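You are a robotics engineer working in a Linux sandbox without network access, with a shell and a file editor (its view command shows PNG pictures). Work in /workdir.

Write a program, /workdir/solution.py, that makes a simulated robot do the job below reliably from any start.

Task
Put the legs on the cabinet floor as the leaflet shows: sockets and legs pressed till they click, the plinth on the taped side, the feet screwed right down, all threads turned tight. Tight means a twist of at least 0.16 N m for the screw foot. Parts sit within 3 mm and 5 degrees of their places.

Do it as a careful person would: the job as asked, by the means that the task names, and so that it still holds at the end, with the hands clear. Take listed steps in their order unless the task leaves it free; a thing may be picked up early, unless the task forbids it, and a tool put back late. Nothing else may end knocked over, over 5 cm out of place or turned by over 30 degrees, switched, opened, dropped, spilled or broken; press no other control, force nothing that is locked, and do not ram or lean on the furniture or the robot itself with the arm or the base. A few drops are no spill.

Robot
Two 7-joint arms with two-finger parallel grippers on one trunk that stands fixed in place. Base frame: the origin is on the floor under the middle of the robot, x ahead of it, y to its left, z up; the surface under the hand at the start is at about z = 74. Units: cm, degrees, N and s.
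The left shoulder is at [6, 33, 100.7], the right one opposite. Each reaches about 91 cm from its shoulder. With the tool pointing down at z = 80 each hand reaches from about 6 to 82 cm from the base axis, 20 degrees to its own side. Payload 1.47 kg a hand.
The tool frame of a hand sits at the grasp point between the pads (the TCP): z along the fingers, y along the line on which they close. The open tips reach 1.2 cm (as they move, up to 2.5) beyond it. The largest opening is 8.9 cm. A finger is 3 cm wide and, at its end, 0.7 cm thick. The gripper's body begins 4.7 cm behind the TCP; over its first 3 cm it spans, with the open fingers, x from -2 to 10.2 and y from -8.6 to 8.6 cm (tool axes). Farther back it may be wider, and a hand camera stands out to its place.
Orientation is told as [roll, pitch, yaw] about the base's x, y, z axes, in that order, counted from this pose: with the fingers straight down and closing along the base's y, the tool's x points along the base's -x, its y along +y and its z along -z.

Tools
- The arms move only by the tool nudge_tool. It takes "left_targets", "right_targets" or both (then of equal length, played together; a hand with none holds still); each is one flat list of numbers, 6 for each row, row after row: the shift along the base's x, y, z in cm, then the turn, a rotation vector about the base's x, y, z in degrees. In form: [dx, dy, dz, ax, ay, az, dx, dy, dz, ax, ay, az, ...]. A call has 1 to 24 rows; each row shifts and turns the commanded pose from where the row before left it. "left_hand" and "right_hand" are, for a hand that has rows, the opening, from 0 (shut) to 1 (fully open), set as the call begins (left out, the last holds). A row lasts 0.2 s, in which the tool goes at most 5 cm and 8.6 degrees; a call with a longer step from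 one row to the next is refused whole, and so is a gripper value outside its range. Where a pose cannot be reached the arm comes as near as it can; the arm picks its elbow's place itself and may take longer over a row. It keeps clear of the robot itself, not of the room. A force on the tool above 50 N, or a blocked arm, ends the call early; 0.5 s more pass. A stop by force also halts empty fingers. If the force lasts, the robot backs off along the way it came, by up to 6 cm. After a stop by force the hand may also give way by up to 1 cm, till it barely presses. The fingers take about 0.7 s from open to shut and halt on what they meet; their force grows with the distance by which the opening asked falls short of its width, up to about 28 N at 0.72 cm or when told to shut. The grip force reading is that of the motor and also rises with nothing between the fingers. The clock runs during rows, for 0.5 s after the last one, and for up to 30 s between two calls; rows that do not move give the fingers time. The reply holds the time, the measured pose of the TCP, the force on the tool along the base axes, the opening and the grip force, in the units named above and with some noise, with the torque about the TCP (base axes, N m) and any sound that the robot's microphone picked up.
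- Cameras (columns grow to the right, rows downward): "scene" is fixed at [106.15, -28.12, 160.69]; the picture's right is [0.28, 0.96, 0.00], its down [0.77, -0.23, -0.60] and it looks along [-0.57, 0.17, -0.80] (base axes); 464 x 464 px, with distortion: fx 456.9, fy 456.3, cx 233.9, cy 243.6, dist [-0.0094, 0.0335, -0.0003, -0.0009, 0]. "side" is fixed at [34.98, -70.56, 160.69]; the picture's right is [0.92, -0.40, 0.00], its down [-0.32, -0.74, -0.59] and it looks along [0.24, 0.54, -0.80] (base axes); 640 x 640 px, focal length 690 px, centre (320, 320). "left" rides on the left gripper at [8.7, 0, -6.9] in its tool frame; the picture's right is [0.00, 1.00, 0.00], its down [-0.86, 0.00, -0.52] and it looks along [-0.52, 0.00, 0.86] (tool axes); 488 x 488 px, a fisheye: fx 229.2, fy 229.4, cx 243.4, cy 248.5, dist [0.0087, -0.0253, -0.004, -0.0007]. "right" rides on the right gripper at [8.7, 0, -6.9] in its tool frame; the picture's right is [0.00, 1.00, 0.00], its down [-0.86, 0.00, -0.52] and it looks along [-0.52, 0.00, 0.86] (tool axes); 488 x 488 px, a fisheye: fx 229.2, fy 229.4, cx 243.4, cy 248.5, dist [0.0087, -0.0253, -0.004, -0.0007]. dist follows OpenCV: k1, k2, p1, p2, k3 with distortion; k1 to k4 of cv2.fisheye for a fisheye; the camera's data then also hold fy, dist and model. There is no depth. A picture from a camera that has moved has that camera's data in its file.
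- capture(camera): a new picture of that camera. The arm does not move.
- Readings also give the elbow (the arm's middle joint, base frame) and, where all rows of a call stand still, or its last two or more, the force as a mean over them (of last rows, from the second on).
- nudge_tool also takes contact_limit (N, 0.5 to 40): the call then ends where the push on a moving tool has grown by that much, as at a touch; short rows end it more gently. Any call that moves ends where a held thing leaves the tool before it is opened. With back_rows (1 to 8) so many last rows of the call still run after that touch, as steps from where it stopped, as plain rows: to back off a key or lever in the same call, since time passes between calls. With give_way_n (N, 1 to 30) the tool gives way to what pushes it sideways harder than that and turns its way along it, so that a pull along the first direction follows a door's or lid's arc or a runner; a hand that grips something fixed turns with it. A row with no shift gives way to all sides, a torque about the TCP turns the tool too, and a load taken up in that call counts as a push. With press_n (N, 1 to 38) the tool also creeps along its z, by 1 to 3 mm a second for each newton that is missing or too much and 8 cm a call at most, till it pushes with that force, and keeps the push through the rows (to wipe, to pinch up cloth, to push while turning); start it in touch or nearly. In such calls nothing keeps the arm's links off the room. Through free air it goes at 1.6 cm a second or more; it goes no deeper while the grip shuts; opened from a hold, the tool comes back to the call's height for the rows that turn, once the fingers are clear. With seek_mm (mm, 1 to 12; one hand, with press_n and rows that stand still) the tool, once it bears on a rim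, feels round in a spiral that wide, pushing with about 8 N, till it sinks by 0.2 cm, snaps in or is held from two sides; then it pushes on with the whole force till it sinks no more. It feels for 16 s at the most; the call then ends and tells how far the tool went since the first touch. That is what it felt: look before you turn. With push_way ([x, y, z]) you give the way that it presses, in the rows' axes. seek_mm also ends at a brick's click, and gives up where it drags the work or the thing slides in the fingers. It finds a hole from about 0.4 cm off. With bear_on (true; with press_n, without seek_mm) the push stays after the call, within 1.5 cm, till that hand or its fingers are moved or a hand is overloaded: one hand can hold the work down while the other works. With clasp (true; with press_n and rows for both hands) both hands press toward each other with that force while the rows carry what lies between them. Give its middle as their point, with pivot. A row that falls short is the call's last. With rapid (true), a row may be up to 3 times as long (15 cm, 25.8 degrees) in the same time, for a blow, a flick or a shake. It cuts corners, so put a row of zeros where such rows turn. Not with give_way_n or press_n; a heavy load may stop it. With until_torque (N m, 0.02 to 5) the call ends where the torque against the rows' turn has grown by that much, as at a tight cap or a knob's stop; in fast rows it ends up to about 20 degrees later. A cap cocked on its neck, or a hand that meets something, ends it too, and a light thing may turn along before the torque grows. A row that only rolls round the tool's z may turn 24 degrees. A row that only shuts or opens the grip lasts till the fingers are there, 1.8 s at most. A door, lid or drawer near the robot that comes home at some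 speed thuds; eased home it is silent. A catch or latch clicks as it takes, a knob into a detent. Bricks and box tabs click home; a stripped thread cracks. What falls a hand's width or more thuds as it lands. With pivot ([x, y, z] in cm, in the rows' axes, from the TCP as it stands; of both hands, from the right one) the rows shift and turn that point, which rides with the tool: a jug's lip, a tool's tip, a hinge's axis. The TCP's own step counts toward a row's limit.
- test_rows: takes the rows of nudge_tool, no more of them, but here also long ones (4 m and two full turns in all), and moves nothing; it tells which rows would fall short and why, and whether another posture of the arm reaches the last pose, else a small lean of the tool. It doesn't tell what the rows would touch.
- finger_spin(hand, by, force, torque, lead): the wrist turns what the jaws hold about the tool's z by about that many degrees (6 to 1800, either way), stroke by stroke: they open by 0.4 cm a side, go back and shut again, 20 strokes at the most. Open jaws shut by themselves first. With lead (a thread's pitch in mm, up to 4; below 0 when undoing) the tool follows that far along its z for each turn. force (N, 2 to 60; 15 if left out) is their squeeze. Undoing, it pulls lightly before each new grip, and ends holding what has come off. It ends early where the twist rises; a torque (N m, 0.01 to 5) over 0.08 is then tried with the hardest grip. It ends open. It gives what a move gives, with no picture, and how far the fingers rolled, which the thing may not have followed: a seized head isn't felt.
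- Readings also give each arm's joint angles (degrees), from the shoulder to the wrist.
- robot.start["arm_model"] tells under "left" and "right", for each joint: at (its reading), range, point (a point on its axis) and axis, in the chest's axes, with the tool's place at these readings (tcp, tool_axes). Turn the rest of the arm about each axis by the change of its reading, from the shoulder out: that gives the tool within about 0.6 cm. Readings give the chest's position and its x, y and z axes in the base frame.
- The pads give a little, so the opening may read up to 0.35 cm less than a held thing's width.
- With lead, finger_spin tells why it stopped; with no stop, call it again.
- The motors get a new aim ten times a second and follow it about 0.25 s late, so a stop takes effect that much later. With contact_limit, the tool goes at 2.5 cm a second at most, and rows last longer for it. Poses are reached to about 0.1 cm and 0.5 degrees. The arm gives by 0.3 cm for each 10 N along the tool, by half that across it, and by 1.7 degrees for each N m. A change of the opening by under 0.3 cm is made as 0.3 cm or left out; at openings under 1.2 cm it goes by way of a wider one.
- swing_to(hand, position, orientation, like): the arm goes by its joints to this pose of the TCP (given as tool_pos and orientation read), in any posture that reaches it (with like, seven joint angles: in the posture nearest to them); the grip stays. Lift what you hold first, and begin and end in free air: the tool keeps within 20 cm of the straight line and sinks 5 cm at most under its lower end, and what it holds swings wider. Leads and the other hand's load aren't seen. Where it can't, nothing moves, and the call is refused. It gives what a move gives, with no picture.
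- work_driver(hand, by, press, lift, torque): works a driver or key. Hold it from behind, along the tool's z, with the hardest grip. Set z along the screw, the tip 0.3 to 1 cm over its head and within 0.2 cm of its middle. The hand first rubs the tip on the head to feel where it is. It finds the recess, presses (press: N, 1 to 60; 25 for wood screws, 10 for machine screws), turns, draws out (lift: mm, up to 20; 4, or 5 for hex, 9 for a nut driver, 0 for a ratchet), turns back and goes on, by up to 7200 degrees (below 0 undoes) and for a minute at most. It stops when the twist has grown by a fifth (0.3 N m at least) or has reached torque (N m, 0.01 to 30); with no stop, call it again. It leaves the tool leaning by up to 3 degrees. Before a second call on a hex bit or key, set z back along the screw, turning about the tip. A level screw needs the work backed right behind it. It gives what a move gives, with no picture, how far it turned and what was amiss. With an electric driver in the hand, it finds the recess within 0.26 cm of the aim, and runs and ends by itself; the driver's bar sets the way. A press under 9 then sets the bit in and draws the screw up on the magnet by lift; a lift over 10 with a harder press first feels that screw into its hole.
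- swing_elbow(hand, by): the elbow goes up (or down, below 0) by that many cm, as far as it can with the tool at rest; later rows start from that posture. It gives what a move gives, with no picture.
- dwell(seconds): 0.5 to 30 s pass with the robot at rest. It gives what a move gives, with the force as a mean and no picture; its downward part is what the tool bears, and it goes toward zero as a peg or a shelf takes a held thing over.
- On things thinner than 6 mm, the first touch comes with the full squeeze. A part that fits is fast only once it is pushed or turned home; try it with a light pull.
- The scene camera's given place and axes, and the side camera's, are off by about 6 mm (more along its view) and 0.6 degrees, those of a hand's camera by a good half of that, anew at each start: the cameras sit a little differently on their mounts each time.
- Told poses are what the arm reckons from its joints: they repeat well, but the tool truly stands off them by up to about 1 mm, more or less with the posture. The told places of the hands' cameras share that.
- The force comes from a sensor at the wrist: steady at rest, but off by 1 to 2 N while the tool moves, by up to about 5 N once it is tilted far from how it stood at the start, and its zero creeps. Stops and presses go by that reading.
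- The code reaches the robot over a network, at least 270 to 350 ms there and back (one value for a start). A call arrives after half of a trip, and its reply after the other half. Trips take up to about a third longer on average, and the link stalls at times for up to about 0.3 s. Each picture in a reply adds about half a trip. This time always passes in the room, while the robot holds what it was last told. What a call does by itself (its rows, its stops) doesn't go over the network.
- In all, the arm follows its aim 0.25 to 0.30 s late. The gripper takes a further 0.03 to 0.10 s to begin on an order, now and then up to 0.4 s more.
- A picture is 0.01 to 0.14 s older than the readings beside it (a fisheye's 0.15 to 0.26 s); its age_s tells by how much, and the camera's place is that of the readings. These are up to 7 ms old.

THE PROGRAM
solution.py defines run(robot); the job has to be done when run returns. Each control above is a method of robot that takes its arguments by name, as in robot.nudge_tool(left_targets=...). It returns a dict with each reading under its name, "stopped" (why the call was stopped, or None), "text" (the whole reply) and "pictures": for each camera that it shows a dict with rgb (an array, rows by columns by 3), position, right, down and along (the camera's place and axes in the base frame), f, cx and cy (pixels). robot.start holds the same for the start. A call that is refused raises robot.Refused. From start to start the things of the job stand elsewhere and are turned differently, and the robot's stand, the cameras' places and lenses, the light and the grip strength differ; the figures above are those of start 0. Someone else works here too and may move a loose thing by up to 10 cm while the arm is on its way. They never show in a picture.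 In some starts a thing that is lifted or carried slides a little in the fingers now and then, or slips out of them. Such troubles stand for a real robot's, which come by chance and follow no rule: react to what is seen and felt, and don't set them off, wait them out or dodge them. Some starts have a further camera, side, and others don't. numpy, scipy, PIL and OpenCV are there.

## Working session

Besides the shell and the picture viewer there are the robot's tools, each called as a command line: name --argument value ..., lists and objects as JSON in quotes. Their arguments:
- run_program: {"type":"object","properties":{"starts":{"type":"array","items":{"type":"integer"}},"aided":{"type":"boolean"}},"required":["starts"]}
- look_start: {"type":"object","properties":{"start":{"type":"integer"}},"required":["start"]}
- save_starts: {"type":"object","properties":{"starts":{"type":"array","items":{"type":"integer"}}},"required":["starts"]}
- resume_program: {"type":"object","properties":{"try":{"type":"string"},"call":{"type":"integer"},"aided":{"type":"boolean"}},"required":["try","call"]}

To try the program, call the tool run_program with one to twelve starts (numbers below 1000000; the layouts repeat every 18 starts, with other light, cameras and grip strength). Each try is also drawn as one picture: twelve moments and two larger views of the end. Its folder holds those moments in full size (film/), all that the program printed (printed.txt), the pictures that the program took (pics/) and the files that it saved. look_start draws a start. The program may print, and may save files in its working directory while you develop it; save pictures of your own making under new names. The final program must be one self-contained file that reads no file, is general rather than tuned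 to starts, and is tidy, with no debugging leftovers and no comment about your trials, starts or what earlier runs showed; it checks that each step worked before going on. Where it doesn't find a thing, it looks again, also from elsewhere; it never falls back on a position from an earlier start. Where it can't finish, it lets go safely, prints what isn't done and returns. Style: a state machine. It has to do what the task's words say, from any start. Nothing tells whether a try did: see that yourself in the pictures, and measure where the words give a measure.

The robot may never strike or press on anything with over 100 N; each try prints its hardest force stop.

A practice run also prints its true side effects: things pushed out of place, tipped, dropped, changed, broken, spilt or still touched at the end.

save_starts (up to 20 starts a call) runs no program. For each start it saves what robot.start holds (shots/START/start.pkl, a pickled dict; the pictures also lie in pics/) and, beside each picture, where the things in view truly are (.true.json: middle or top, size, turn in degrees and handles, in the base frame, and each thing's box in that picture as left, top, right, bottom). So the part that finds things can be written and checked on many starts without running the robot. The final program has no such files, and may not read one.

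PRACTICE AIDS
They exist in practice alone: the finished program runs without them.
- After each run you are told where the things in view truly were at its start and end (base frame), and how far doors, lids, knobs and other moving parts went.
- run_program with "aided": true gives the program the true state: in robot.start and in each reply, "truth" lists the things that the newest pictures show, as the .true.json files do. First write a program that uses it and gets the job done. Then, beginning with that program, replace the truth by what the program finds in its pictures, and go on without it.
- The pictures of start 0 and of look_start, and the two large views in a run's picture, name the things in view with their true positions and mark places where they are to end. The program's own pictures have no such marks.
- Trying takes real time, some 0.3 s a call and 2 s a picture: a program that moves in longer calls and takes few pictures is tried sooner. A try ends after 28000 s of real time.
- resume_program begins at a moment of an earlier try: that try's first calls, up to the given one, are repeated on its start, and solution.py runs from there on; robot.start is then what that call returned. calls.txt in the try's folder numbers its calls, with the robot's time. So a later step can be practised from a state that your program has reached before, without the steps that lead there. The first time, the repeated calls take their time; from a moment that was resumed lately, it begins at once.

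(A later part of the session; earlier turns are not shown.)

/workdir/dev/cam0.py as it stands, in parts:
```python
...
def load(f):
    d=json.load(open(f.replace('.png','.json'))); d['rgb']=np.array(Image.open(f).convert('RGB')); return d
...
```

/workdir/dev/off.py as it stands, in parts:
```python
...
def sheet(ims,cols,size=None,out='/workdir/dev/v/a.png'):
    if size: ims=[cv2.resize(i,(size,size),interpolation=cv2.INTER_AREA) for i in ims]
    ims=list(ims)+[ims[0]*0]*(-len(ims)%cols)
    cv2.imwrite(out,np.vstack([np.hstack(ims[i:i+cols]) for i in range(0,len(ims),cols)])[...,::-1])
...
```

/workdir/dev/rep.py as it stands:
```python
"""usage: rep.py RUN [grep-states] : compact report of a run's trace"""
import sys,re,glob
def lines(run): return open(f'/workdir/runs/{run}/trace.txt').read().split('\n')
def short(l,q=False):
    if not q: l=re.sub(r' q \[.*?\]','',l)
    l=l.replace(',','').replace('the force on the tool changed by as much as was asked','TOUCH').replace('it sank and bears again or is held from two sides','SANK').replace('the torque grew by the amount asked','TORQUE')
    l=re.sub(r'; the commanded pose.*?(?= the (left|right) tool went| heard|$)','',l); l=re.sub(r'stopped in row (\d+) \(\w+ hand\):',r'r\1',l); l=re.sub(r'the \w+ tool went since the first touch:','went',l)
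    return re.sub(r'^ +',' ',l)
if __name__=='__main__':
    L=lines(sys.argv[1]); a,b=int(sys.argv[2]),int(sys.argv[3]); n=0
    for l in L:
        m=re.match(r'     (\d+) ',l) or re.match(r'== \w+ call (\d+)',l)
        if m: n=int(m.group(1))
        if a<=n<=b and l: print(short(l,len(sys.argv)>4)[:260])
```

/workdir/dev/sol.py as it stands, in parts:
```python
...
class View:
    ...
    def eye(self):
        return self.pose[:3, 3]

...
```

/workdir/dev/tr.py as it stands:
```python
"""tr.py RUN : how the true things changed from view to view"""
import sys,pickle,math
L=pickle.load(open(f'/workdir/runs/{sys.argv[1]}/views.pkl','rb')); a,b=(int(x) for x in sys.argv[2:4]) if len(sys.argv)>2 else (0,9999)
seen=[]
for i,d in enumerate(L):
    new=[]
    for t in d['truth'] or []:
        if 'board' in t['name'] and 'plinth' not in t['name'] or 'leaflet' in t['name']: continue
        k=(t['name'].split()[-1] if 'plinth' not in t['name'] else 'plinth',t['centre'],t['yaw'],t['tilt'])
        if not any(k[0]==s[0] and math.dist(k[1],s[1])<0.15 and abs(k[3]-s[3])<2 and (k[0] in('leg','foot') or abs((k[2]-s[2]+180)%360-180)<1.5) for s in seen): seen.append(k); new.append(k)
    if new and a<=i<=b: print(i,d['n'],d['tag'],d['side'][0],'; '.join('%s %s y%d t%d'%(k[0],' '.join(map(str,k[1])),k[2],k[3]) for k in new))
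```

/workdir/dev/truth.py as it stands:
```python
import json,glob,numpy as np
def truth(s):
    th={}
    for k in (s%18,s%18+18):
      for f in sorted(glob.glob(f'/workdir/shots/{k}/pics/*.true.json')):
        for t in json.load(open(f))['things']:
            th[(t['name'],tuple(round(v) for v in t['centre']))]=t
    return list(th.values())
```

```bash
cd /workdir/dev; cat > fk.py <<'E'
import pickle,numpy as np,re,glob
from scipy.spatial.transform import Rotation as R
ST=pickle.load(open(sorted(glob.glob('/workdir/shots/*/start.pkl'))[0],'rb')); M=ST['arm_model']; CH=np.array(ST['chest position'])
def fk(side,q):
    m=M[side]; T=np.eye(4); pts=[]
    for p,a,at,x in zip(m['point'],m['axis'],m['at'],q):
        p=np.array(p); pts.append(T[:3,:3]@p+T[:3,3]+CH); r=R.from_rotvec(np.array(a)*np.radians(x-at)).as_matrix()
        D=np.eye(4); D[:3,:3]=r; D[:3,3]=p-r@p; T=T@D
    return np.array(pts), T[:3,:3]@np.array(m['tcp'])+T[:3,3]+CH
def rows(run):
    for l in open(f'/workdir/runs/{run}/trace.txt'):
        m=re.match(r'     (\d+) ([\d.]+) ([lr]) (\w+).*? q \[(.*?)\]',l)
        if m: yield int(m[1]),{'l':'left','r':'right'}[m[3]],m[4],np.array(eval(m[5]),float),l
if __name__=='__main__':
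    np.set_printoptions(precision=1,suppress=True,linewidth=200)
    print(M['left']['range']); print(M['left']['axis']); print(M['left']['point'],M['left']['at'])
    for q in ([-110,51,118,118,-43,91,-63],[-96,58,121,121,-46,91,-38],[-40,-15,18,121,5,73,-104],[-40,46,88,99,-46,82,-89],[-1,59,69,58,-53,91,-89]): p,t=fk('left',q); print(q,p[3],p[4],p[5],t)
    for f in sorted(glob.glob('/workdir/runs/013*/trace.txt')):
        run=f.split('/')[-2]; out=run
        for side,s in (('left',1),('right',-1)):
            E=np.array([fk(side,q)[0][3] for n,sd,c,q,l in rows(run) if sd==side]); i=np.argmax(E[:,1]*s); j=np.argmin(E[:,2])
            out+=' | %s out %s low %s'%(side[0],E[i],E[j])
        print(out)
E
python fk.py; ls ../runs/013_start2/film
```

```text
[[-175.0, 175.0], [-116.0, 118.0], [-175.0, 175.0], [-3.0, 181.0], [-175.0, 175.0], [-95.0, 178.0], [-175.0, 175.0]]
[[0.0, 0.0, -1.0], [0.6234, 0.7819, 0.0], [0.26, -0.2073, -0.9431], [0.4013, 0.9116, -0.0898], [-0.8684, 0.4098, 0.2793], [0.4262, 0.9046, -0.0021], [-0.0003, 0.0025, 1.0]]
[[6.0, 33.0, 0.0], [6.0, 33.0, 0.0], [-1.62, 39.07, 27.63], [2.99, 37.21, 29.31], [34.99, 22.91, 27.16], [34.99, 22.91, 27.16], [41.87, 19.65, 17.47]] [38.57, -19.42, -15.66, 125.04, -5.24, 73.71, -154.85]
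[-110, 51, 118, 118, -43, 91, -63] [  3.1  54.5 121. ] [ 37.1  48.6 127.6] [ 37.1  48.6 127.6] [ 44.5  46.  103. ]
[-96, 58, 121, 121, -46, 91, -38] [  8.   56.8 118.5] [ 38.4  41.4 127.3] [ 38.4  41.4 127.3] [ 45.9  35.4 103.3]
[-40, -15, 18, 121, 5, 73, -104] [  4.9  30.  130.3] [ 37.2  43.6 127.9] [ 37.2  43.6 127.9] [ 44.3  46.7 103.2]
[-40, 46, 88, 99, -46, 82, -89] [ 25.6  42.6 120.9] [ 50.   17.4 121.6] [ 50.   17.4 121.6] [54.3 10.9 97. ]
[-1, 59, 69, 58, -53, 91, -89] [ 32.2  28.6 114.2] [ 58.4   5.7 119.2] [ 58.4   5.7 119.2] [63.  -0.1 94.5]
013_start0 | l out [  1.8  52.1 123.1] low [ 29.8  18.3 110.8] | r out [  1.4 -44.  128. ] low [ 27.9 -16.8 112.6]
013_start1 | l out [  5.2  58.6 115.9] low [ 29.6  15.8 106.3] | r out [ 28.4 -38.5 119.5] low [ 33.8 -31.3 111.1]
013_start12 | l out [  2.2  37.2 129.9] low [ 31.5  22.4 111.7] | r out [  1.4 -44.  128. ] low [ 28.6 -17.2 111.8]
013_start14 | l out [  2.2  37.3 129.9] low [ 32.5  24.8 111.4] | r out [ 18.3 -37.1 127.5] low [ 21.8  -8.2 105.3]
013_start15 | l out [  5.5  59.1 115.1] low [  5.5  59.1 115.1] | r out [ -1.6 -56.4 117.4] low [ 29.6 -18.6 111.7]
013_start17 | l out [  1.6  44.1 128. ] low [ 30.4  19.  110.4] | r out [ 11.2 -57.1 117.3] low [ 27.5 -16.4 112.9]
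013_start2 | l out [  8.   56.8 118.5] low [ 33.6  22.5 104.4] | r out [  2.7 -55.5 119.9] low [ 30.  -17.8 109.5]
013_start3 | l out [  5.5  59.1 115.1] low [ 34.2  26.7 108. ] | r out [  2.1 -53.2 122.1] low [ 27.  -14.3 110.6]
013_start5 | l out [  6.7  60.2 112.9] low [ 35.   29.6 106.6] | r out [ 23.3 -44.8 121.8] low [ 33.5 -28.8 111.2]
013_start7 | l out [  1.4  42.2 128.6] low [ 18.    8.9 113.3] | r out [ 22.6 -41.2 124. ] low [ 27.  -16.  113.2]
013_start8 | l out [  5.3  58.3 116.3] low [ 33.7  27.9 110.4] | r out [ -1.  -57.9 115.3] low [ 31.  -18.9 108.6]
013_start9 | l out [  5.9  59.5 114.2] low [ 34.8  26.9 104.8] | r out [  2.5 -54.1 121.4] low [ 28.7 -15.1 107.7]
00_0s.png
01_48s.png
02_94s.png
03_172s.png
04_298s.png
05_480s.png
06_744s.png
07_931s.png
08_1168s.png
09_1453s.png
10_1791s.png
11_2100s.png
```

View /workdir/runs/013_start2/film.png

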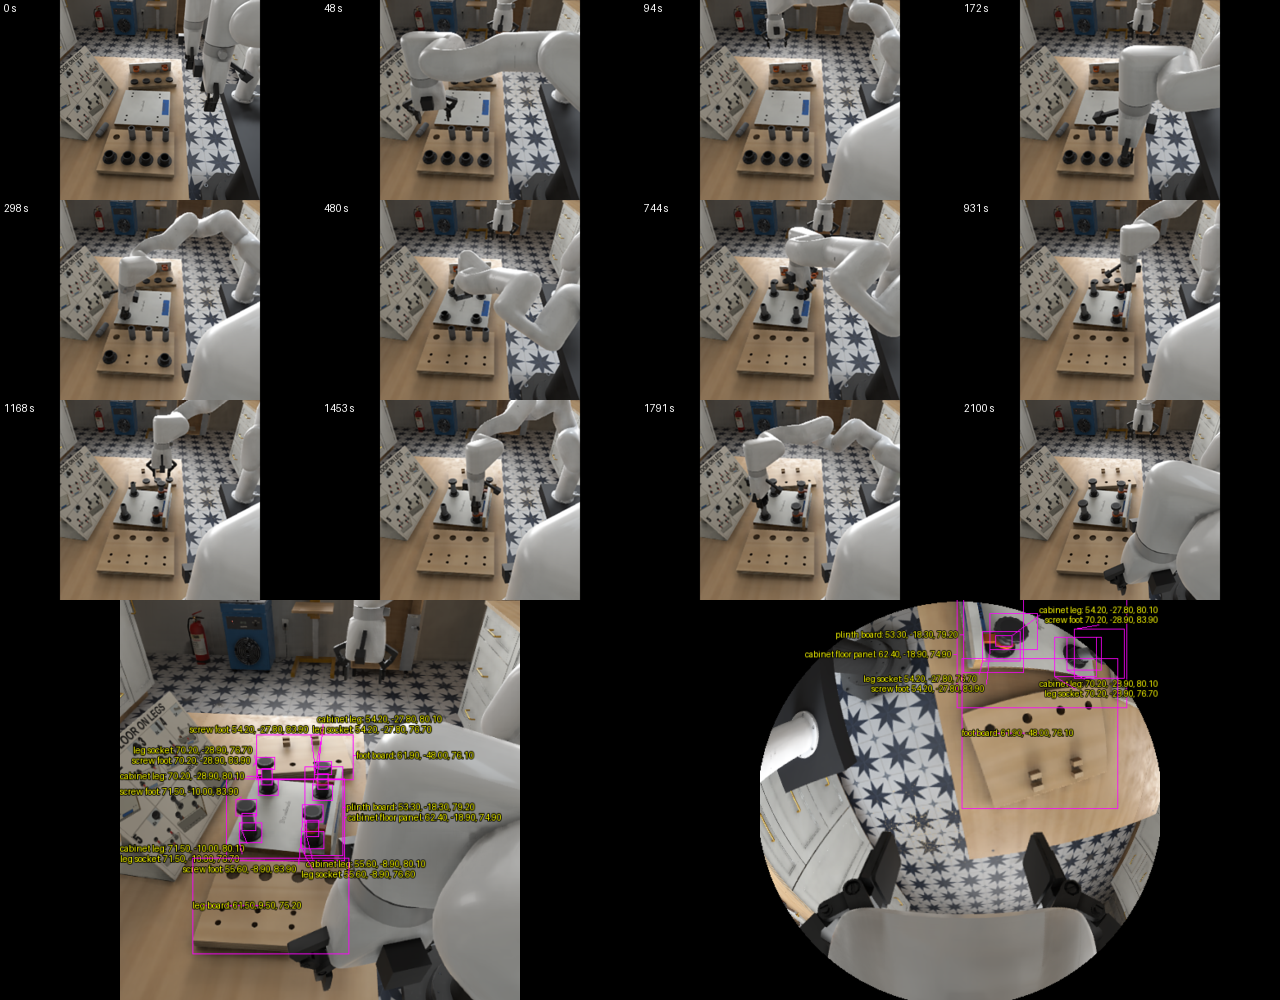

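```bash
cd /workdir/dev; python - <<'E'
import pickle,glob,numpy as np
np.set_printoptions(precision=2,suppress=True,linewidth=200)
for f in sorted(glob.glob('/workdir/shots/*/start.pkl'),key=lambda f:int(f.split('/')[-2])):
    s=pickle.load(open(f,'rb')); print(f.split('/')[-2],*[ '%s %s %s'%(k,np.round(p['position']),np.array(p['along'])) for k,p in s['pictures'].items() if k in('scene','side')], s['left_tool_pos'],s['right_tool_pos'],s['chest position'])
E
grep "blocked" ../runs/013_start2/trace.txt | cut -c150-600; grep -c . ../runs/013_start2/calls.txt; grep -l "hardest press of base" ../runs/*/trace.txt
```

```text
0 scene [106. -28. 161.] [-0.57  0.17 -0.8 ] side [ 35. -71. 161.] [ 0.24  0.54 -0.8 ] [41.87, 19.63, 103.19] [41.83, -19.85, 107.9] [-0.0, 0.01, 100.69]
1 scene [ 51.  70. 141.] [ 0.09 -0.74 -0.67] side [121. -45. 140.] [-0.66  0.47 -0.59] [37.46, 27.15, 109.05] [45.1, -10.22, 100.8] [0.0, -0.0, 100.7]
2 scene [ 50.  54. 142.] [ 0.04 -0.75 -0.66] side [ 32. -91. 142.] [ 0.23  0.74 -0.62] [37.93, 9.97, 106.29] [41.45, -20.53, 102.59] [-0.0, 0.01, 100.71]
3 scene [ 42.  35. 164.] [ 0.2  -0.45 -0.87] side [100. -40. 164.] [-0.48  0.29 -0.83] [40.88, 21.68, 108.57] [42.7, -17.95, 102.73] [0.01, 0.01, 100.7]
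4 scene [ 42.  44. 157.] [ 0.29 -0.53 -0.8 ] side [147. -57. 168.] [-0.68  0.35 -0.64] [40.97, 21.45, 109.03] [57.06, -27.7, 100.18] [0.0, -0.0, 100.71]
5 scene [ 70.  60. 144.] [-0.2  -0.7  -0.68] side [ 15. -77. 144.] [ 0.5   0.61 -0.62] [43.02, 17.07, 102.7] [41.49, -20.37, 107.38] [-0.01, -0.01, 100.71]
6 scene [ 63. -79. 151.] [-0.1   0.69 -0.72] side [  -6. -100.  162.] [ 0.49  0.63 -0.61] [42.81, 17.61, 102.48] [43.44, -15.85, 101.08] [0.0, 0.01, 100.69]
7 scene [ 18. -93. 181.] [ 0.3   0.59 -0.75] side [127. -45. 183.] [-0.6   0.26 -0.76] [46.03, 21.37, 104.6] [44.6, -12.41, 103.69] [-0.01, -0.0, 100.69]
8 scene [ 33. -97. 139.] [ 0.16  0.8  -0.58] side [ -32. -140.  176.] [ 0.49  0.69 -0.54] [58.14, 21.22, 98.04] [43.38, -16.07, 101.57] [0.0, -0.01, 100.69]
9 scene [ 38.  42. 161.] [ 0.27 -0.46 -0.84] side [ 33. -80. 137.] [ 0.29  0.76 -0.58] [42.11, 19.1, 103.07] [44.28, -13.44, 105.16] [-0.01, 0.02, 100.71]
10 scene [ 21.  63. 177.] [ 0.31 -0.6  -0.74] side [ 30. -82. 148.] [ 0.28  0.66 -0.7 ] [45.16, 66.61, 106.37] [40.21, -22.87, 107.94] [0.0, 0.0, 100.7]
11 scene [ 15. -87. 178.] [ 0.31  0.6  -0.74] side [ 99.   9. 164.] [-0.48 -0.18 -0.86] [42.21, 19.02, 104.33] [38.17, -8.84, 108.35] [-0.0, -0.01, 100.71]
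12 scene [ 20. -84. 135.] [ 0.33  0.76 -0.57] side [ 81.  49. 148.] [-0.32 -0.58 -0.75] [49.24, 20.5, 98.48] [41.99, -19.4, 104.52] [0.01, -0.01, 100.71]
13 scene [ 31.  69. 140.] [ 0.21 -0.74 -0.64] side [-17.  86. 212.] [ 0.43 -0.49 -0.76] [38.83, 25.16, 107.13] [44.6, -12.36, 98.15] [0.01, 0.02, 100.7]
14 scene [ 40.  43. 163.] [ 0.3  -0.42 -0.86] side [110.  18. 163.] [-0.46 -0.19 -0.87] [41.35, 20.8, 101.61] [44.62, -12.27, 102.07] [-0.01, -0.0, 100.69]
15 scene [112. -37. 158.] [-0.63  0.23 -0.74] side [  20. -107.  182.] [ 0.25  0.64 -0.73] [42.22, 19.01, 101.13] [43.27, -16.39, 101.32] [0.02, -0.01, 100.69]
16 scene [ 42. -87. 150.] [ 0.19  0.68 -0.71] side [111. -58. 150.] [-0.59  0.4  -0.71] [44.17, 13.8, 105.85] [39.6, -23.98, 106.84] [0.01, 0.0, 100.7]
17 scene [ 30. -85. 136.] [ 0.24  0.78 -0.58] side [ 97.  15. 160.] [-0.47 -0.25 -0.84] [45.56, 25.53, 98.47] [43.16, -16.67, 105.04] [0.01, -0.0, 100.7]
18 scene [100. -60. 150.] [-0.49  0.48 -0.72] side [ 26. -79. 150.] [ 0.31  0.64 -0.7 ] [41.36, 20.72, 103.64] [42.27, -18.73, 103.29] [0.01, -0.01, 100.69]
19 scene [ 53.  66. 146.] [ 0.08 -0.69 -0.72] side [ 97. -61. 146.] [-0.36  0.66 -0.66] [38.47, 25.68, 106.35] [45.31, -9.46, 99.35] [-0.0, -0.01, 100.71]
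20 scene [ 47.  51. 146.] [ 0.08 -0.71 -0.7 ] side [111. -64. 146.] [-0.6   0.48 -0.64] [44.37, 13.21, 103.83] [55.55, -27.09, 100.58] [-0.02, -0.0, 100.7]
21 scene [ -16. -133.  179.] [ 0.46  0.7  -0.55] side [ 17. -78. 140.] [ 0.4  0.7 -0.6] [43.25, 16.48, 102.73] [44.17, -13.64, 97.96] [0.0, -0.0, 100.69]
22 scene [ 40. -65. 161.] [ 0.31  0.48 -0.82] side [ 40.  38. 161.] [ 0.32 -0.46 -0.83] [43.07, 17.1, 105.6] [43.83, -14.85, 98.93] [-0.0, -0.0, 100.69]
23 scene [113.  17. 154.] [-0.57 -0.25 -0.78] side [ 29.  48. 154.] [ 0.26 -0.62 -0.74] [54.31, 31.0, 102.35] [49.74, -20.15, 98.46] [-0.01, 0.01, 100.7]
24 scene [ 10. -74. 144.] [ 0.44  0.63 -0.64] side [102.  -2. 162.] [-0.56 -0.07 -0.83] [40.18, 22.95, 106.11] [44.55, -12.6, 102.52] [0.02, -0.01, 100.7]
25 scene [ 73.  40. 158.] [-0.25 -0.47 -0.85] side [ 28. -68. 158.] [ 0.3   0.53 -0.79] [43.24, 16.39, 102.86] [44.28, -13.63, 100.78] [-0.01, -0.0, 100.7]
26 scene [ 18. -84. 149.] [ 0.34  0.65 -0.68] side [115. -46. 149.] [-0.68  0.31 -0.66] [48.3, 22.79, 99.45] [42.58, -17.99, 101.84] [0.01, -0.02, 100.69]
27 scene [ 37.  41. 162.] [ 0.29 -0.45 -0.84] side [ 35. -80. 189.] [ 0.19  0.55 -0.82] [40.67, 22.02, 108.13] [44.48, -12.76, 99.51] [0.02, -0.01, 100.7]
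28 scene [ 10.  39. 147.] [ 0.55 -0.51 -0.66] side [122. -18. 147.] [-0.72  0.09 -0.69] [58.16, 28.67, 98.07] [59.38, -24.2, 98.21] [0.01, 0.03, 100.71]
29 scene [  13. -107.  152.] [ 0.31  0.78 -0.54] side [ -16. -180.  196.] [ 0.33  0.79 -0.51] [45.63, 21.82, 102.4] [38.05, -9.24, 106.42] [-0.02, 0.0, 100.69]
30 scene [ 12. -74. 143.] [ 0.48  0.59 -0.65] side [ 66.  57. 143.] [-0.2  -0.69 -0.69] [42.34, 18.67, 101.7] [41.78, -19.83, 108.2] [-0.0, -0.01, 100.7]
31 scene [ 98. -40. 157.] [-0.5   0.4  -0.76] side [ 31. -73. 144.] [ 0.21  0.74 -0.64] [37.98, 26.44, 107.12] [45.11, -10.37, 102.33] [-0.01, 0.0, 100.71]
32 scene [ 62. -70. 152.] [ 0.    0.68 -0.74] side [ 62.  60. 152.] [-0.05 -0.63 -0.77] [57.85, 31.68, 99.89] [37.52, -11.13, 107.57] [0.01, -0.01, 100.69]
33 scene [ 27. -94. 140.] [ 0.24  0.77 -0.59] side [124. -36. 193.] [-0.58  0.16 -0.8 ] [48.81, 21.65, 99.17] [40.34, -22.68, 108.34] [-0.0, 0.01, 100.71]
34 scene [ 44. -74. 163.] [ 0.17  0.53 -0.83] side [117. -61. 141.] [-0.65  0.44 -0.63] [43.92, 14.53, 99.29] [41.7, -20.05, 103.54] [0.01, -0.01, 100.68]
35 scene [ 14. -85. 186.] [ 0.33  0.52 -0.79] side [ 67. -65. 162.] [-0.12  0.55 -0.83] [40.42, 22.44, 108.14] [37.47, -11.68, 108.94] [-0.01, 0.02, 100.7]
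8, -43, 91, -63] stopped in row 13 (left hand): the arm was blocked (forearm on something outside); the commanded pose is now the measured one the left forearm leant on something, up to 14 N stops so far: 1
, -41, 89, -64] stopped in row 2 (left hand): the arm was blocked (forearm on something outside); the commanded pose is now the measured one the left forearm leant on something, up to 53 N hardest press of base, trunk or arm so far: 53 N stops so far: 2
121, -46, 91, -38] stopped in row 20 (left hand): the arm was blocked (forearm on something outside); the commanded pose is now the measured one the left forearm leant on something, up to 59 N hardest press of base, trunk or arm so far: 59 N stops so far: 3
1058
../runs/013_start2/trace.txt
```

```bash
cd /workdir/dev; python - <<'E'
from off import *
ims=[]
for s,c in ((2,'side'),(2,'left'),(8,'side'),(21,'scene'),(29,'side'),(7,'scene')):
    st=pickle.load(open(f'/workdir/shots/{s}/start.pkl','rb')); ims.append(st['pictures'][c]['rgb'])
sheet(ims,3,500)
E
```

```text
(no output)
```

View /workdir/dev/v/a.png

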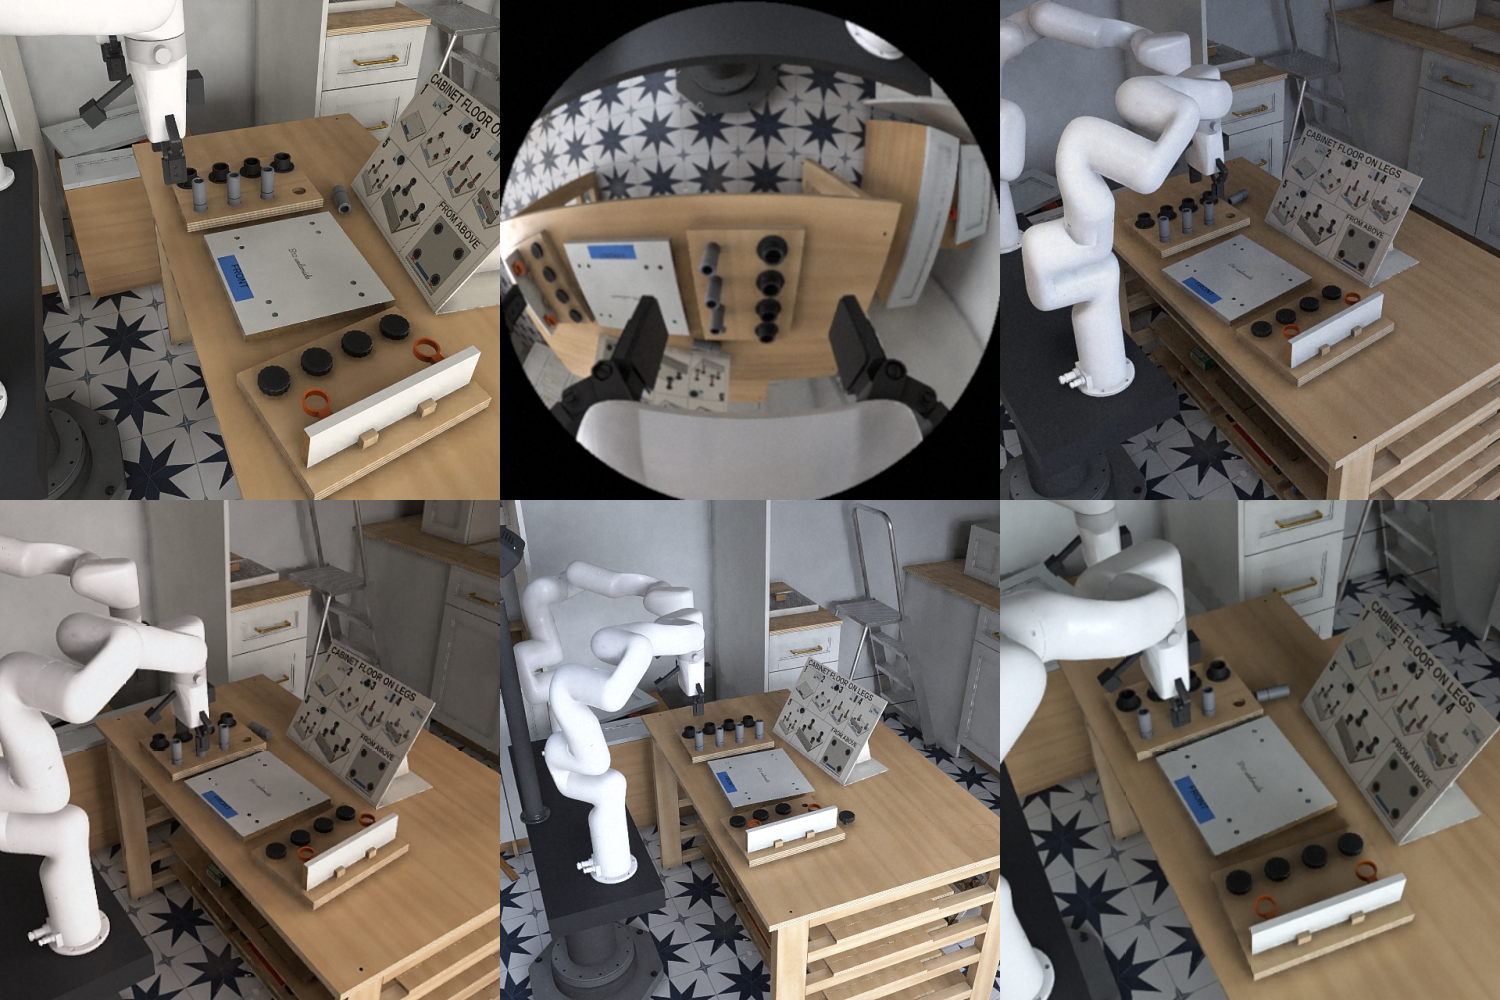

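```bash
cd /workdir/dev; cat > sw.py <<'E'
from fk import *
import sys
def swivel(side,q):
    p,t=fk(side,q); s,e,w=p[1],p[3],p[4]; a=(w-s)/np.linalg.norm(w-s); up=np.array([0,0,1.])-a*a[2]; up/=np.linalg.norm(up); out=np.cross(up,a)*(1 if side=='left' else -1)
    return np.degrees(np.arctan2((e-s)@out,(e-s)@up)),np.linalg.norm(w-s),e,t
if __name__=='__main__':
    run,side,a,b=sys.argv[1],sys.argv[2],int(sys.argv[3]),int(sys.argv[4]); last=None
    for n,sd,c,q,l in rows(run):
        if sd[0]==side and a<=n<=b:
            s,d,e,t=swivel(sd,q)
            if last is None or abs(s-last)>2.5 or c=='swing': print(n,c,'sw %.0f d %.0f'%(s,d),'elb',np.round(e).astype(int),'tcp',np.round(t).astype(int),q.astype(int)); last=s
E
python sw.py 013_start2 l 0 1060 | head -70; python sw.py 013_start0 r 0 700 | head -40
```

```text
7 nudge sw -7 d 64 elb [ 24  16 118] tcp [ 55 -11 102] [  46   45   -9   43    6   92 -132]
12 nudge sw -11 d 60 elb [ 21  15 119] tcp [ 54 -13  91] [ 53  43 -16  66  12  72 -96]
17 nudge sw -15 d 50 elb [ 14  17 124] tcp [ 55 -12  92] [ 71  28 -32 102  27  30 -18]
22 nudge sw -38 d 61 elb [ 18  11 116] tcp [ 55 -11  91] [ 70  52 -50  65  38  79 102]
27 nudge sw -30 d 51 elb [ 13  18 125] tcp [54  9 97] [ 83  29 -70  99  29  73 100]
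32 nudge sw -34 d 62 elb [ 27  20 117] tcp [69 12 96] [ 41  49 -45  56  32  86  46]
37 nudge sw -19 d 62 elb [ 27  22 118] tcp [68 11 97] [ 33  44 -26  56  18  83 -68]
42 nudge sw -4 d 50 elb [ 15  27 128] tcp [55 11 97] [  42   12  -19  102    4   66 -123]
47 nudge sw 14 d 43 elb [  2  38 130] tcp [ 44  47 103] [ 22 -18 -37 121 -11  74 -90]
48 swing sw -6 d 42 elb [  5  30 130] tcp [ 44  47 103] [ -40  -15   18  122    5   73 -104]
116 nudge sw 27 d 55 elb [ 24  27 124] tcp [46 -9 97] [  7  32  52  86 -25  75 -44]
121 nudge sw -7 d 43 elb [  7  30 130] tcp [49 23 99] [-28 -10  39 121   7  66  -6]
126 nudge sw 14 d 58 elb [ 26  35 123] tcp [72 27 99] [-13  32  26  75 -15  66 118]
131 nudge sw 33 d 55 elb [ 25  38 123] tcp [69 13 99] [-27  36  60  87 -38  58 -39]
132 nudge sw 41 d 55 elb [ 27  38 122] tcp [67 10 99] [-28  41  68  88 -47  60 -84]
137 nudge sw 45 d 44 elb [  1  49 125] tcp [ 44  48 103] [-121   39  119  119  -34   84  -71]
138 swing sw -6 d 43 elb [  5  30 130] tcp [ 44  47 103] [ -40  -15   17  121    5   73 -104]
191 nudge sw 19 d 59 elb [ 30  31 118] tcp [72 14 87] [ -1  45  27  74 -26  57  30]
211 nudge sw 16 d 54 elb [ 27  22 118] tcp [57 -8 79] [ 22  44  24  89 -34  45  61]
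217 nudge sw 1 d 42 elb [  4  33 130] tcp [ 44  47 102] [-16 -14  -3 122  -1  72 -99]
218 swing sw -6 d 43 elb [  5  30 130] tcp [ 44  47 103] [ -40  -15   18  121    4   73 -104]
250 nudge sw 18 d 63 elb [ 33  23 110] tcp [81  0 87] [ 16  63  20  49 -32  42  25]
257 nudge sw 15 d 63 elb [ 33  23 105] tcp [81 -1 79] [ 18  71  16  48 -33  34  27]
258 nudge sw 18 d 63 elb [ 33  23 107] tcp [80 -1 81] [ 16  68  20  50 -35  37  28]
261 nudge sw 33 d 62 elb [ 31  20 110] tcp [ 63 -19  83] [ 22  64  37  56 -31  50 -11]
270 nudge sw -10 d 42 elb [  5  28 130] tcp [ 46  41 103] [-43 -17  27 122  10  73 -98]
272 swing sw -6 d 43 elb [  5  30 130] tcp [ 44  47 103] [ -42  -15   19  121    5   73 -105]
354 nudge sw 27 d 60 elb [ 31  28 117] tcp [65  3 87] [  5  49  36  69 -28  71  10]
378 nudge sw -4 d 42 elb [  5  30 130] tcp [ 43  47 103] [ -36  -15   13  122    4   73 -103]
379 swing sw -5 d 43 elb [  5  30 130] tcp [ 44  47 103] [ -36  -15   14  121    4   73 -103]
437 nudge sw 30 d 61 elb [ 28  21 117] tcp [ 54 -12  91] [ 20  48  40  65 -29  76 -76]
442 nudge sw 12 d 50 elb [ 22  25 125] tcp [ 55 -11  91] [ 19  27  26 103 -22  29  14]
447 nudge sw 3 d 60 elb [ 24  18 119] tcp [ 55 -12  91] [ 40  42   4  66  -2  72 121]
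452 nudge sw -1 d 51 elb [ 16  28 128] tcp [55  9 97] [ 29  13  -3 100   1  66 119]
462 nudge sw 14 d 62 elb [ 29  28 119] tcp [69 12 97] [  8  43  20  57 -14  82 -54]
467 nudge sw 10 d 50 elb [ 17  32 128] tcp [55 11 97] [ -11   14   39  102  -10   67 -113]
472 nudge sw 17 d 55 elb [ 21  25 125] tcp [47 -9 97] [ 17  26  37  87 -16  72 -50]
477 nudge sw -3 d 43 elb [  7  31 130] tcp [49 23 99] [ -6  -8  18 121   3  66  -2]
482 nudge sw 5 d 58 elb [ 25  33 123] tcp [71 27 99] [ -2  30  10  76  -6  65 113]
487 nudge sw 19 d 55 elb [ 24  34 125] tcp [69 14 99] [-15  28  41  88 -23  54 -47]
488 nudge sw 26 d 54 elb [ 25  35 124] tcp [67  9 98] [-19  32  52  90 -32  52 -91]
493 nudge sw -15 d 43 elb [  6  27 130] tcp [ 44  47 103] [ -64  -19   38  121   12   74 -111]
494 swing sw -6 d 42 elb [  5  30 130] tcp [ 44  47 103] [ -41  -15   18  122    5   73 -105]
804 nudge sw 31 d 61 elb [ 28  22 117] tcp [ 55 -11  91] [ 18  49  42  65 -31  76 -75]
809 nudge sw 13 d 50 elb [ 22  25 124] tcp [ 54 -12  91] [ 17  28  29 103 -25  29  16]
814 nudge sw 4 d 60 elb [ 24  18 119] tcp [ 55 -12  91] [ 39  42   6  66  -4  72 122]
819 nudge sw 1 d 51 elb [ 17  28 128] tcp [54  9 97] [ 24  13   3 100   0  67 120]
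824 nudge sw 5 d 62 elb [ 29  26 119] tcp [69 12 97] [15 42  7 56 -5 82 62]
829 nudge sw 18 d 62 elb [ 29  28 119] tcp [68 11 98] [  6  43  25  57 -17  82 -53]
834 nudge sw 12 d 50 elb [ 18  33 128] tcp [55 11 97] [ -16   15   45  102  -12   67 -112]
839 nudge sw -7 d 42 elb [  5  29 130] tcp [ 44  47 103] [ -42  -16   20  122    5   73 -105]
840 swing sw -7 d 42 elb [  5  30 130] tcp [ 44  47 102] [ -42  -15   20  122    5   73 -105]
934 nudge sw 26 d 58 elb [ 26  27 122] tcp [56 -4 96] [  6  37  44  77 -26  75 124]
939 nudge sw 55 d 62 elb [ 32  29 115] tcp [63  0 95] [ -2  57  68  60 -51  90 -64]
945 nudge sw 40 d 53 elb [ 28  30 120] tcp [ 54 -12  93] [ -5  44  64  93 -52  52  30]
950 nudge sw 56 d 61 elb [ 31  24 114] tcp [ 55 -11  91] [  9  60  68  63 -54  86 -67]
955 nudge sw 40 d 51 elb [ 28  31 120] tcp [ 54 -13  92] [ -8  44  64  99 -59  43  35]
960 nudge sw 31 d 61 elb [ 28  22 117] tcp [ 54 -11  90] [ 19  49  41  65 -30  77 134]
965 nudge sw 14 d 51 elb [ 19  32 127] tcp [54  9 97] [-14  18  46 100 -14  68 129]
970 nudge sw 34 d 62 elb [ 31  31 117] tcp [68 11 97] [ -3  49  45  55 -31  86  73]
975 nudge sw 49 d 63 elb [ 32  32 116] tcp [69 12 98] [ -9  54  61  54 -45  91 -42]
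980 nudge sw 52 d 51 elb [ 26  43 121] tcp [54 11 97] [-40  46  88  99 -46  82 -89]
985 nudge sw 60 d 44 elb [  3  55 121] tcp [ 44  46 103] [-110   51  118  118  -43   91  -63]
988 nudge sw 55 d 44 elb [  3  53 122] tcp [ 44  46 103] [-113   47  118  119  -41   89  -64]
992 swing sw -6 d 43 elb [  5  30 130] tcp [ 44  47 103] [ -40  -15   18  121    5   73 -104]
1042 nudge sw 26 d 58 elb [ 27  27 121] tcp [56 -2 94] [  6  38  43  77 -26  76 124]
1047 nudge sw 55 d 62 elb [ 32  29 115] tcp [63  0 95] [ -2  57  68  60 -51  90 -64]
1053 nudge sw 39 d 53 elb [ 28  31 121] tcp [ 55 -11  94] [ -6  43  64  93 -51  52  29]
1058 nudge sw 68 d 43 elb [  8  57 119] tcp [ 46  35 103] [-96  58 121 121 -46  91 -38]
3 nudge sw 30 d 43 elb [  1 -44 128] tcp [ 44 -47 103] [ 46 -28 -55 120 -23  78 -80]
4 swing sw -6 d 43 elb [  5 -30 130] tcp [ 44 -48 103] [ -40  -15   17  121    4   73 -104]
51 nudge sw 6 d 51 elb [ 15 -32 129] tcp [ 54 -15 102] [ -13    9   36   99   -5   74 -126]
61 nudge sw -0 d 36 elb [ 11 -31 130] tcp [ 55 -16  91] [ -9   0  28 137   0  18   0]
66 nudge sw 5 d 46 elb [ 17 -31 128] tcp [ 54 -16  91] [  1  13  20 112  -5  56 124]
71 nudge sw -0 d 40 elb [  6 -33 130] tcp [ 47 -43  97] [-16 -10   2 127   0  62 120]
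76 nudge sw 4 d 55 elb [ 21 -38 126] tcp [ 63 -46  97] [-20  22   9  88  -4  70  62]
81 nudge sw 9 d 54 elb [ 21 -40 126] tcp [ 62 -46  97] [-32  23  23  89  -9  70 -54]
86 nudge sw -4 d 41 elb [  8 -32 130] tcp [ 46 -46  97] [ -42   -9   23  126    4   63 -123]
91 nudge sw 31 d 61 elb [ 27 -18 115] tcp [52 19 88] [ 29  53  39  64 -42  69  68]
102 nudge sw 18 d 45 elb [ 22 -39 125] tcp [ 61 -25  83] [-31  27  42 115 -32  39  34]
114 nudge sw -10 d 41 elb [  5 -28 130] tcp [ 44 -47 103] [ -48  -18   25  124    6   71 -106]
115 swing sw -6 d 43 elb [  5 -30 130] tcp [ 44 -47 103] [ -40  -15   18  121    4   73 -104]
147 nudge sw 35 d 59 elb [ 27 -19 116] tcp [45 20 87] [ 25  51  47  71 -36  73  71]
158 nudge sw -1 d 34 elb [ 11 -32 130] tcp [ 45 -25  84] [-53  -1  64 141   1  40  15]
161 nudge sw 6 d 32 elb [ 13 -35 130] tcp [ 45 -26  81] [-56   6  66 144 -10  34  24]
162 nudge sw 10 d 32 elb [ 15 -36 129] tcp [ 45 -25  79] [-51  11  61 144 -17  32  29]
167 nudge sw -6 d 33 elb [  9 -29 130] tcp [ 45 -25  84] [-56  -6  68 143   8  39  11]
171 swing sw -6 d 42 elb [  5 -30 130] tcp [ 44 -47 103] [ -41  -15   18  122    5   73 -105]
226 nudge sw 3 d 34 elb [ 13 -32 130] tcp [ 50 -18  84] [ -21    5   39  141  168   13 -175]
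231 nudge sw 0 d 34 elb [ 13 -31 130] tcp [ 50 -17  84] [  13    4    7  141  164   13 -168]
234 nudge sw 5 d 53 elb [ 25 -30 124] tcp [ 45 -25  88] [ 5 29 10 95 -5 99  1]
246 nudge sw 10 d 51 elb [ 20 -23 125] tcp [45  9 88] [ 28  26  22 100 -11  56  14]
257 nudge sw 2 d 48 elb [ 20 -32 127] tcp [ 60 -27  88] [  2  19   5 107  -2  54   3]
271 swing sw -6 d 43 elb [  5 -30 130] tcp [ 44 -47 103] [ -40  -15   17  121    5   73 -104]
301 nudge sw 29 d 57 elb [ 28 -25 120] tcp [53  8 88] [ 10  43  44  82 -31  67  19]
312 nudge sw 25 d 55 elb [ 27 -32 121] tcp [62 -8 89] [ -7  38  42  87 -27  65  16]
325 nudge sw 11 d 47 elb [ 18 -41 127] tcp [ 56 -49  88] [-47  20  32 110 -13  54  -8]
336 nudge sw 30 d 56 elb [ 28 -37 120] tcp [ 65 -17  88] [-19  42  47  85 -32  68 -52]
351 nudge sw 16 d 48 elb [ 20 -40 126] tcp [ 60 -37  87] [-40  24  40 108 -19  54 -31]
362 nudge sw 13 d 50 elb [ 20 -36 127] tcp [ 60 -27  92] [-27  20  38 103 -14  62  11]
371 nudge sw 30 d 50 elb [ 21 -42 124] tcp [ 60 -27  92] [ -47   32   65  102  -32   67 -127]
378 nudge sw 10 d 48 elb [ 21 -35 126] tcp [ 60 -27  87] [-18  22  27 108 -12  53  50]
379 nudge sw 3 d 48 elb [ 21 -33 126] tcp [ 60 -27  87] [ -3  20  10 108  -5  52 155]
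380 nudge sw 32 d 49 elb [ 23 -43 123] tcp [ 60 -27  87] [ -45   36   61  106  -36   61 -125]
382 nudge sw 10 d 48 elb [ 21 -35 126] tcp [ 60 -26  87] [-16  22  26 108 -12  52  49]
383 nudge sw 3 d 48 elb [ 21 -32 126] tcp [ 60 -26  87] [ -1  20   9 108  -4  52 155]
384 nudge sw 31 d 49 elb [ 23 -43 123] tcp [ 60 -27  87] [ -44   35   60  106  -36   60 -125]
386 nudge sw 10 d 48 elb [ 21 -35 126] tcp [ 60 -27  87] [-17  22  26 108 -12  52  50]
387 nudge sw 3 d 48 elb [ 21 -33 126] tcp [ 60 -27  86] [ -2  21   9 108  -4  52 155]Exception ignored on flushing sys.stdout:
BrokenPipeError: [Errno 32] Broken pipe
```

```bash
cd /workdir/dev; python rep.py 013_start2 395 500 | grep -A22 "== take_stock" | grep -v "^ leg\|^ socket" | cut -c1-200; python rep.py 013_start2 755 850 | grep -v "^ [0-9]\|^ view\|^ leg\|^ socket"| cut -c1-200 | head -40; python tr.py 013_start2 33 52 | cut -c1-200 | head -20
```

```text
== take_stock call 469 clock 780.5
 472 798.9 l nudge 7 left_ha=1.0 [46.32 -8.94 96.95] [0.2 0.0 73.9] F [0.7 0.2 -0.3] T [-0.04 0.1 -0.01] w 8.88 
 473 800.2 l dwell 0 seconds=0.5 [46.34 -8.9 96.97] [0.2 0.1 73.9] F [0.8 0.2 -0.2] T [-0.04 0.12 -0.01] w 8.88 
 view 57
 477 804.9 l nudge 13 left_ha=1.0 [48.35 23.15 98.97] [0.1 0.1 167.1] F [0.6 0.4 -0.1] T [-0.05 0.07 -0.01] w 8.88 
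 478 806.2 l dwell 0 seconds=0.5 [48.37 23.11 98.96] [0.0 0.1 167.0] F [0.7 0.3 -0.2] T [-0.05 0.09 -0.02] w 8.88 
 view 58
 482 811.7 l nudge 17 left_ha=1.0 [71.72 27.5 99.0] [9.6 -3.3 -75.1] F [0.7 0.6 -0.3] T [-0.13 0.1 -0.05] w 8.88 
 483 813.0 l dwell 0 seconds=0.5 [71.72 27.51 99.0] [9.5 -3.4 -75.0] F [0.7 0.5 -0.1] T [-0.09 0.09 -0.04] w 8.88 
 view 59
 487 819.9 l nudge 24 left_ha=1.0 [68.59 13.6 99.04] [-15.0 8.9 101.2] F [0.7 0.4 0.0] T [-0.08 0.07 -0.06] w 8.88 
 488 822.1 l nudge 7  [67.64 9.5 98.98] [-18.9 -6.8 50.3] F [0.8 0.6 -0.4] T [-0.12 0.07 -0.07] w 8.88 
 489 823.5 l dwell 0 seconds=0.5 [67.64 9.52 98.98] [-18.9 -6.7 50.5] F [0.8 0.6 -0.2] T [-0.12 0.09 -0.08] w 8.88 
 view 60
 493 828.5 l nudge 15 left_ha=1.0 [43.94 47.02 102.95] [-0.1 -0.2 100.1] F [0.7 0.6 0.1] T [-0.08 0.09 0.0] w 8.88 
 494 830.1 l swing 0  [43.97 47.01 102.92] [-0.1 0.1 100.1] F [0.9 0.6 0.0] T [-0.09 0.13 -0.01] w 8.88 
 497 833.2 r nudge 8 right_h=1.0 [46.45 -28.81 97.01] [-0.3 0.2 -114.5] F [1.8 0.3 0.4] T [-0.05 0.27 0.01] w 8.88 
 498 834.7 r dwell 0 seconds=0.5 [46.45 -28.85 97.04] [-0.2 0.3 -114.5] F [1.9 0.4 0.2] T [-0.07 0.28 0.01] w 8.88 
 view 61
== leave_foot call 760 clock 1554.2
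== choose call 762 clock 1557.4
 SETBACK no foot can be taken
== survey call 762 clock 1557.4
== take_stock call 836 clock 1674.0
 stock 8.9s missing []
 panel (62.42 -18.90 75.80 y-94.1 t0.0)
 plinth (50.50 -18.04 75.80 y-94.1 t0.0)
 foot (54.26 -27.83 82.35 y-94.1 t0.0)
 foot (70.22 -28.98 82.35 y-94.1 t0.0)
 foot (55.62 -8.88 82.35 y-94.1 t0.0)
 leaflet (84.06 -16.21 74.00 y-5.9 t0.0)
 board (61.57 9.52 76.40 y0.1 t0.0)
 board (61.93 -48.05 76.40 y10.6 t0.0)
 foot (49.88 -44.00 74.70 y0.0 t0.0)
== choose call 836 clock 1674.0
 move foot right cost 1.5 site 2 (49.88 -44.00 74.70 y0.0 t0.0) [49.71 -43.97 79.16 y170 l10] [71.42 -10.08 88.00 y-164 l10] 0.6s
== pick call 836 clock 1674.0
 fit foot 1.00 (49.85 -44.01 74.70 y0.0 t0.0) moved [-0.03 -0.    0.  ] [0. 0. 0.] err [-0.05 -0.01  0.  ] true yaw -71.0 tilt 0
33 263 aim l leg 63.0 -19.2 82.2 y-64 t90
34 277 pick r leg 63.0 -19.0 77.2 y-64 t90
35 288 aim r leg 54.3 -27.7 85.0 y-114 t0
36 300 pick r leg 54.3 -27.8 80.1 y-114 t0
37 311 aim r leg 71.6 -10.1 85.1 y-114 t0
38 326 pick r leg 71.6 -10.0 80.1 y-110 t0
39 337 aim r leg 70.2 -29.0 85.0 y-124 t1
40 356 pick l leg 70.2 -28.9 80.1 y-123 t0; socket 70.2 -28.9 76.6 y-94 t0
41 367 aim l leg 55.4 -8.9 85.1 y-104 t0
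42 384 pick r leg 55.6 -8.9 80.1 y-104 t0
43 400 survey r plinth 56.2 -43.2 80.9 y-14 t5; foot 49.9 -43.9 76.4 y-71 t5
```

```bash
cd /workdir/dev; python rep.py 013_start5 92 110 | cut -c1-220; grep -n "above 50\|force on the tool was\|too high a force\|N;" ../runs/013_start[78]/trace.txt | cut -c1-40 | head
```

```text
 92 128.3 r swing 0  [44.03 -47.06 103.01] [0.0 0.0 -100.0] F [0.2 0.0 0.0] T [0.0 0.03 0.0] w 8.87 
 95 133.1 l nudge 17 left_ha=0.66 [66.06 18.91 87.56] [0.0 10.1 179.9] F [0.2 -0.1 0.4] T [0.0 0.03 0.0] w 5.8 
 96 134.4 l dwell 0 seconds=0.5 [66.04 18.96 87.55] [0.0 10.1 179.9] F [0.1 0.1 0.1] T [-0.02 0.02 0.01] w 5.8 
 view 16
 fit socket 0.98 (66.23 18.95 76.40 y90.0 t0.0) moved [ 0.02 -0.09  0.  ] [0. 0. 0.] err [-0.07  0.05  0.05] true yaw -90.0 tilt 0
 98 136.0 l nudge 1  [66.08 18.94 84.79] [0.0 10.1 179.9] F [-0.1 -0.5 0.3] T [0.05 0.0 0.02] w 5.8 
 99 139.5 l nudge 13 contact=5 [66.05 18.95 79.73] [0.0 10.1 179.9] F [0.1 0.2 0.3] T [-0.03 0.02 -0.01] w 5.8 
 101 141.7 l nudge 3 left_ha=0.0 [66.08 18.94 79.78] [0.0 10.1 179.9] F [0.7 -0.1 2.4] T [0.02 0.03 -0.02] w 3.92 
 102 143.5 l nudge 5  [66.05 18.93 81.13] [0.0 10.1 179.9] F [0.1 0.0 -0.1] T [0.0 0.02 0.0] w 3.92 
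 103 145.0 l nudge 3  [66.04 18.87 84.74] [0.0 10.1 179.9] F [0.2 -0.1 -0.1] T [0.02 0.03 0.0] w 3.92 
== carry call 103 clock 145.0
 106 150.1 l nudge 17  [68.12 -3.63 84.12] [0.1 10.0 96.6] F [-0.1 -0.1 0.1] T [0.03 -0.01 0.0] w 3.89 
== aim call 106 clock 150.1
 107 151.3 l dwell 0 seconds=0.5 [68.11 -3.63 84.11] [0.1 10.0 96.6] F [0.0 -0.1 0.3] T [0.03 0.0 0.0] w 0.0 
 view 17
 TROUBLE the socket is not in the fingers
 SETBACK the socket is not in the fingers
== recover call 108 clock 151.3
 109 153.5 l nudge 3 left_ha=0.14 [68.11 -3.63 84.11] [0.1 10.0 96.6] F [0.0 0.1 0.3] T [0.0 0.0 0.0] w 1.21 
 110 155.5 l nudge 5  [68.11 -3.67 92.98] [0.1 10.0 96.6] F [0.2 -0.1 0.3] T [0.02 0.03 0.0] w 1.21 
== survey call 110 clock 155.5
```

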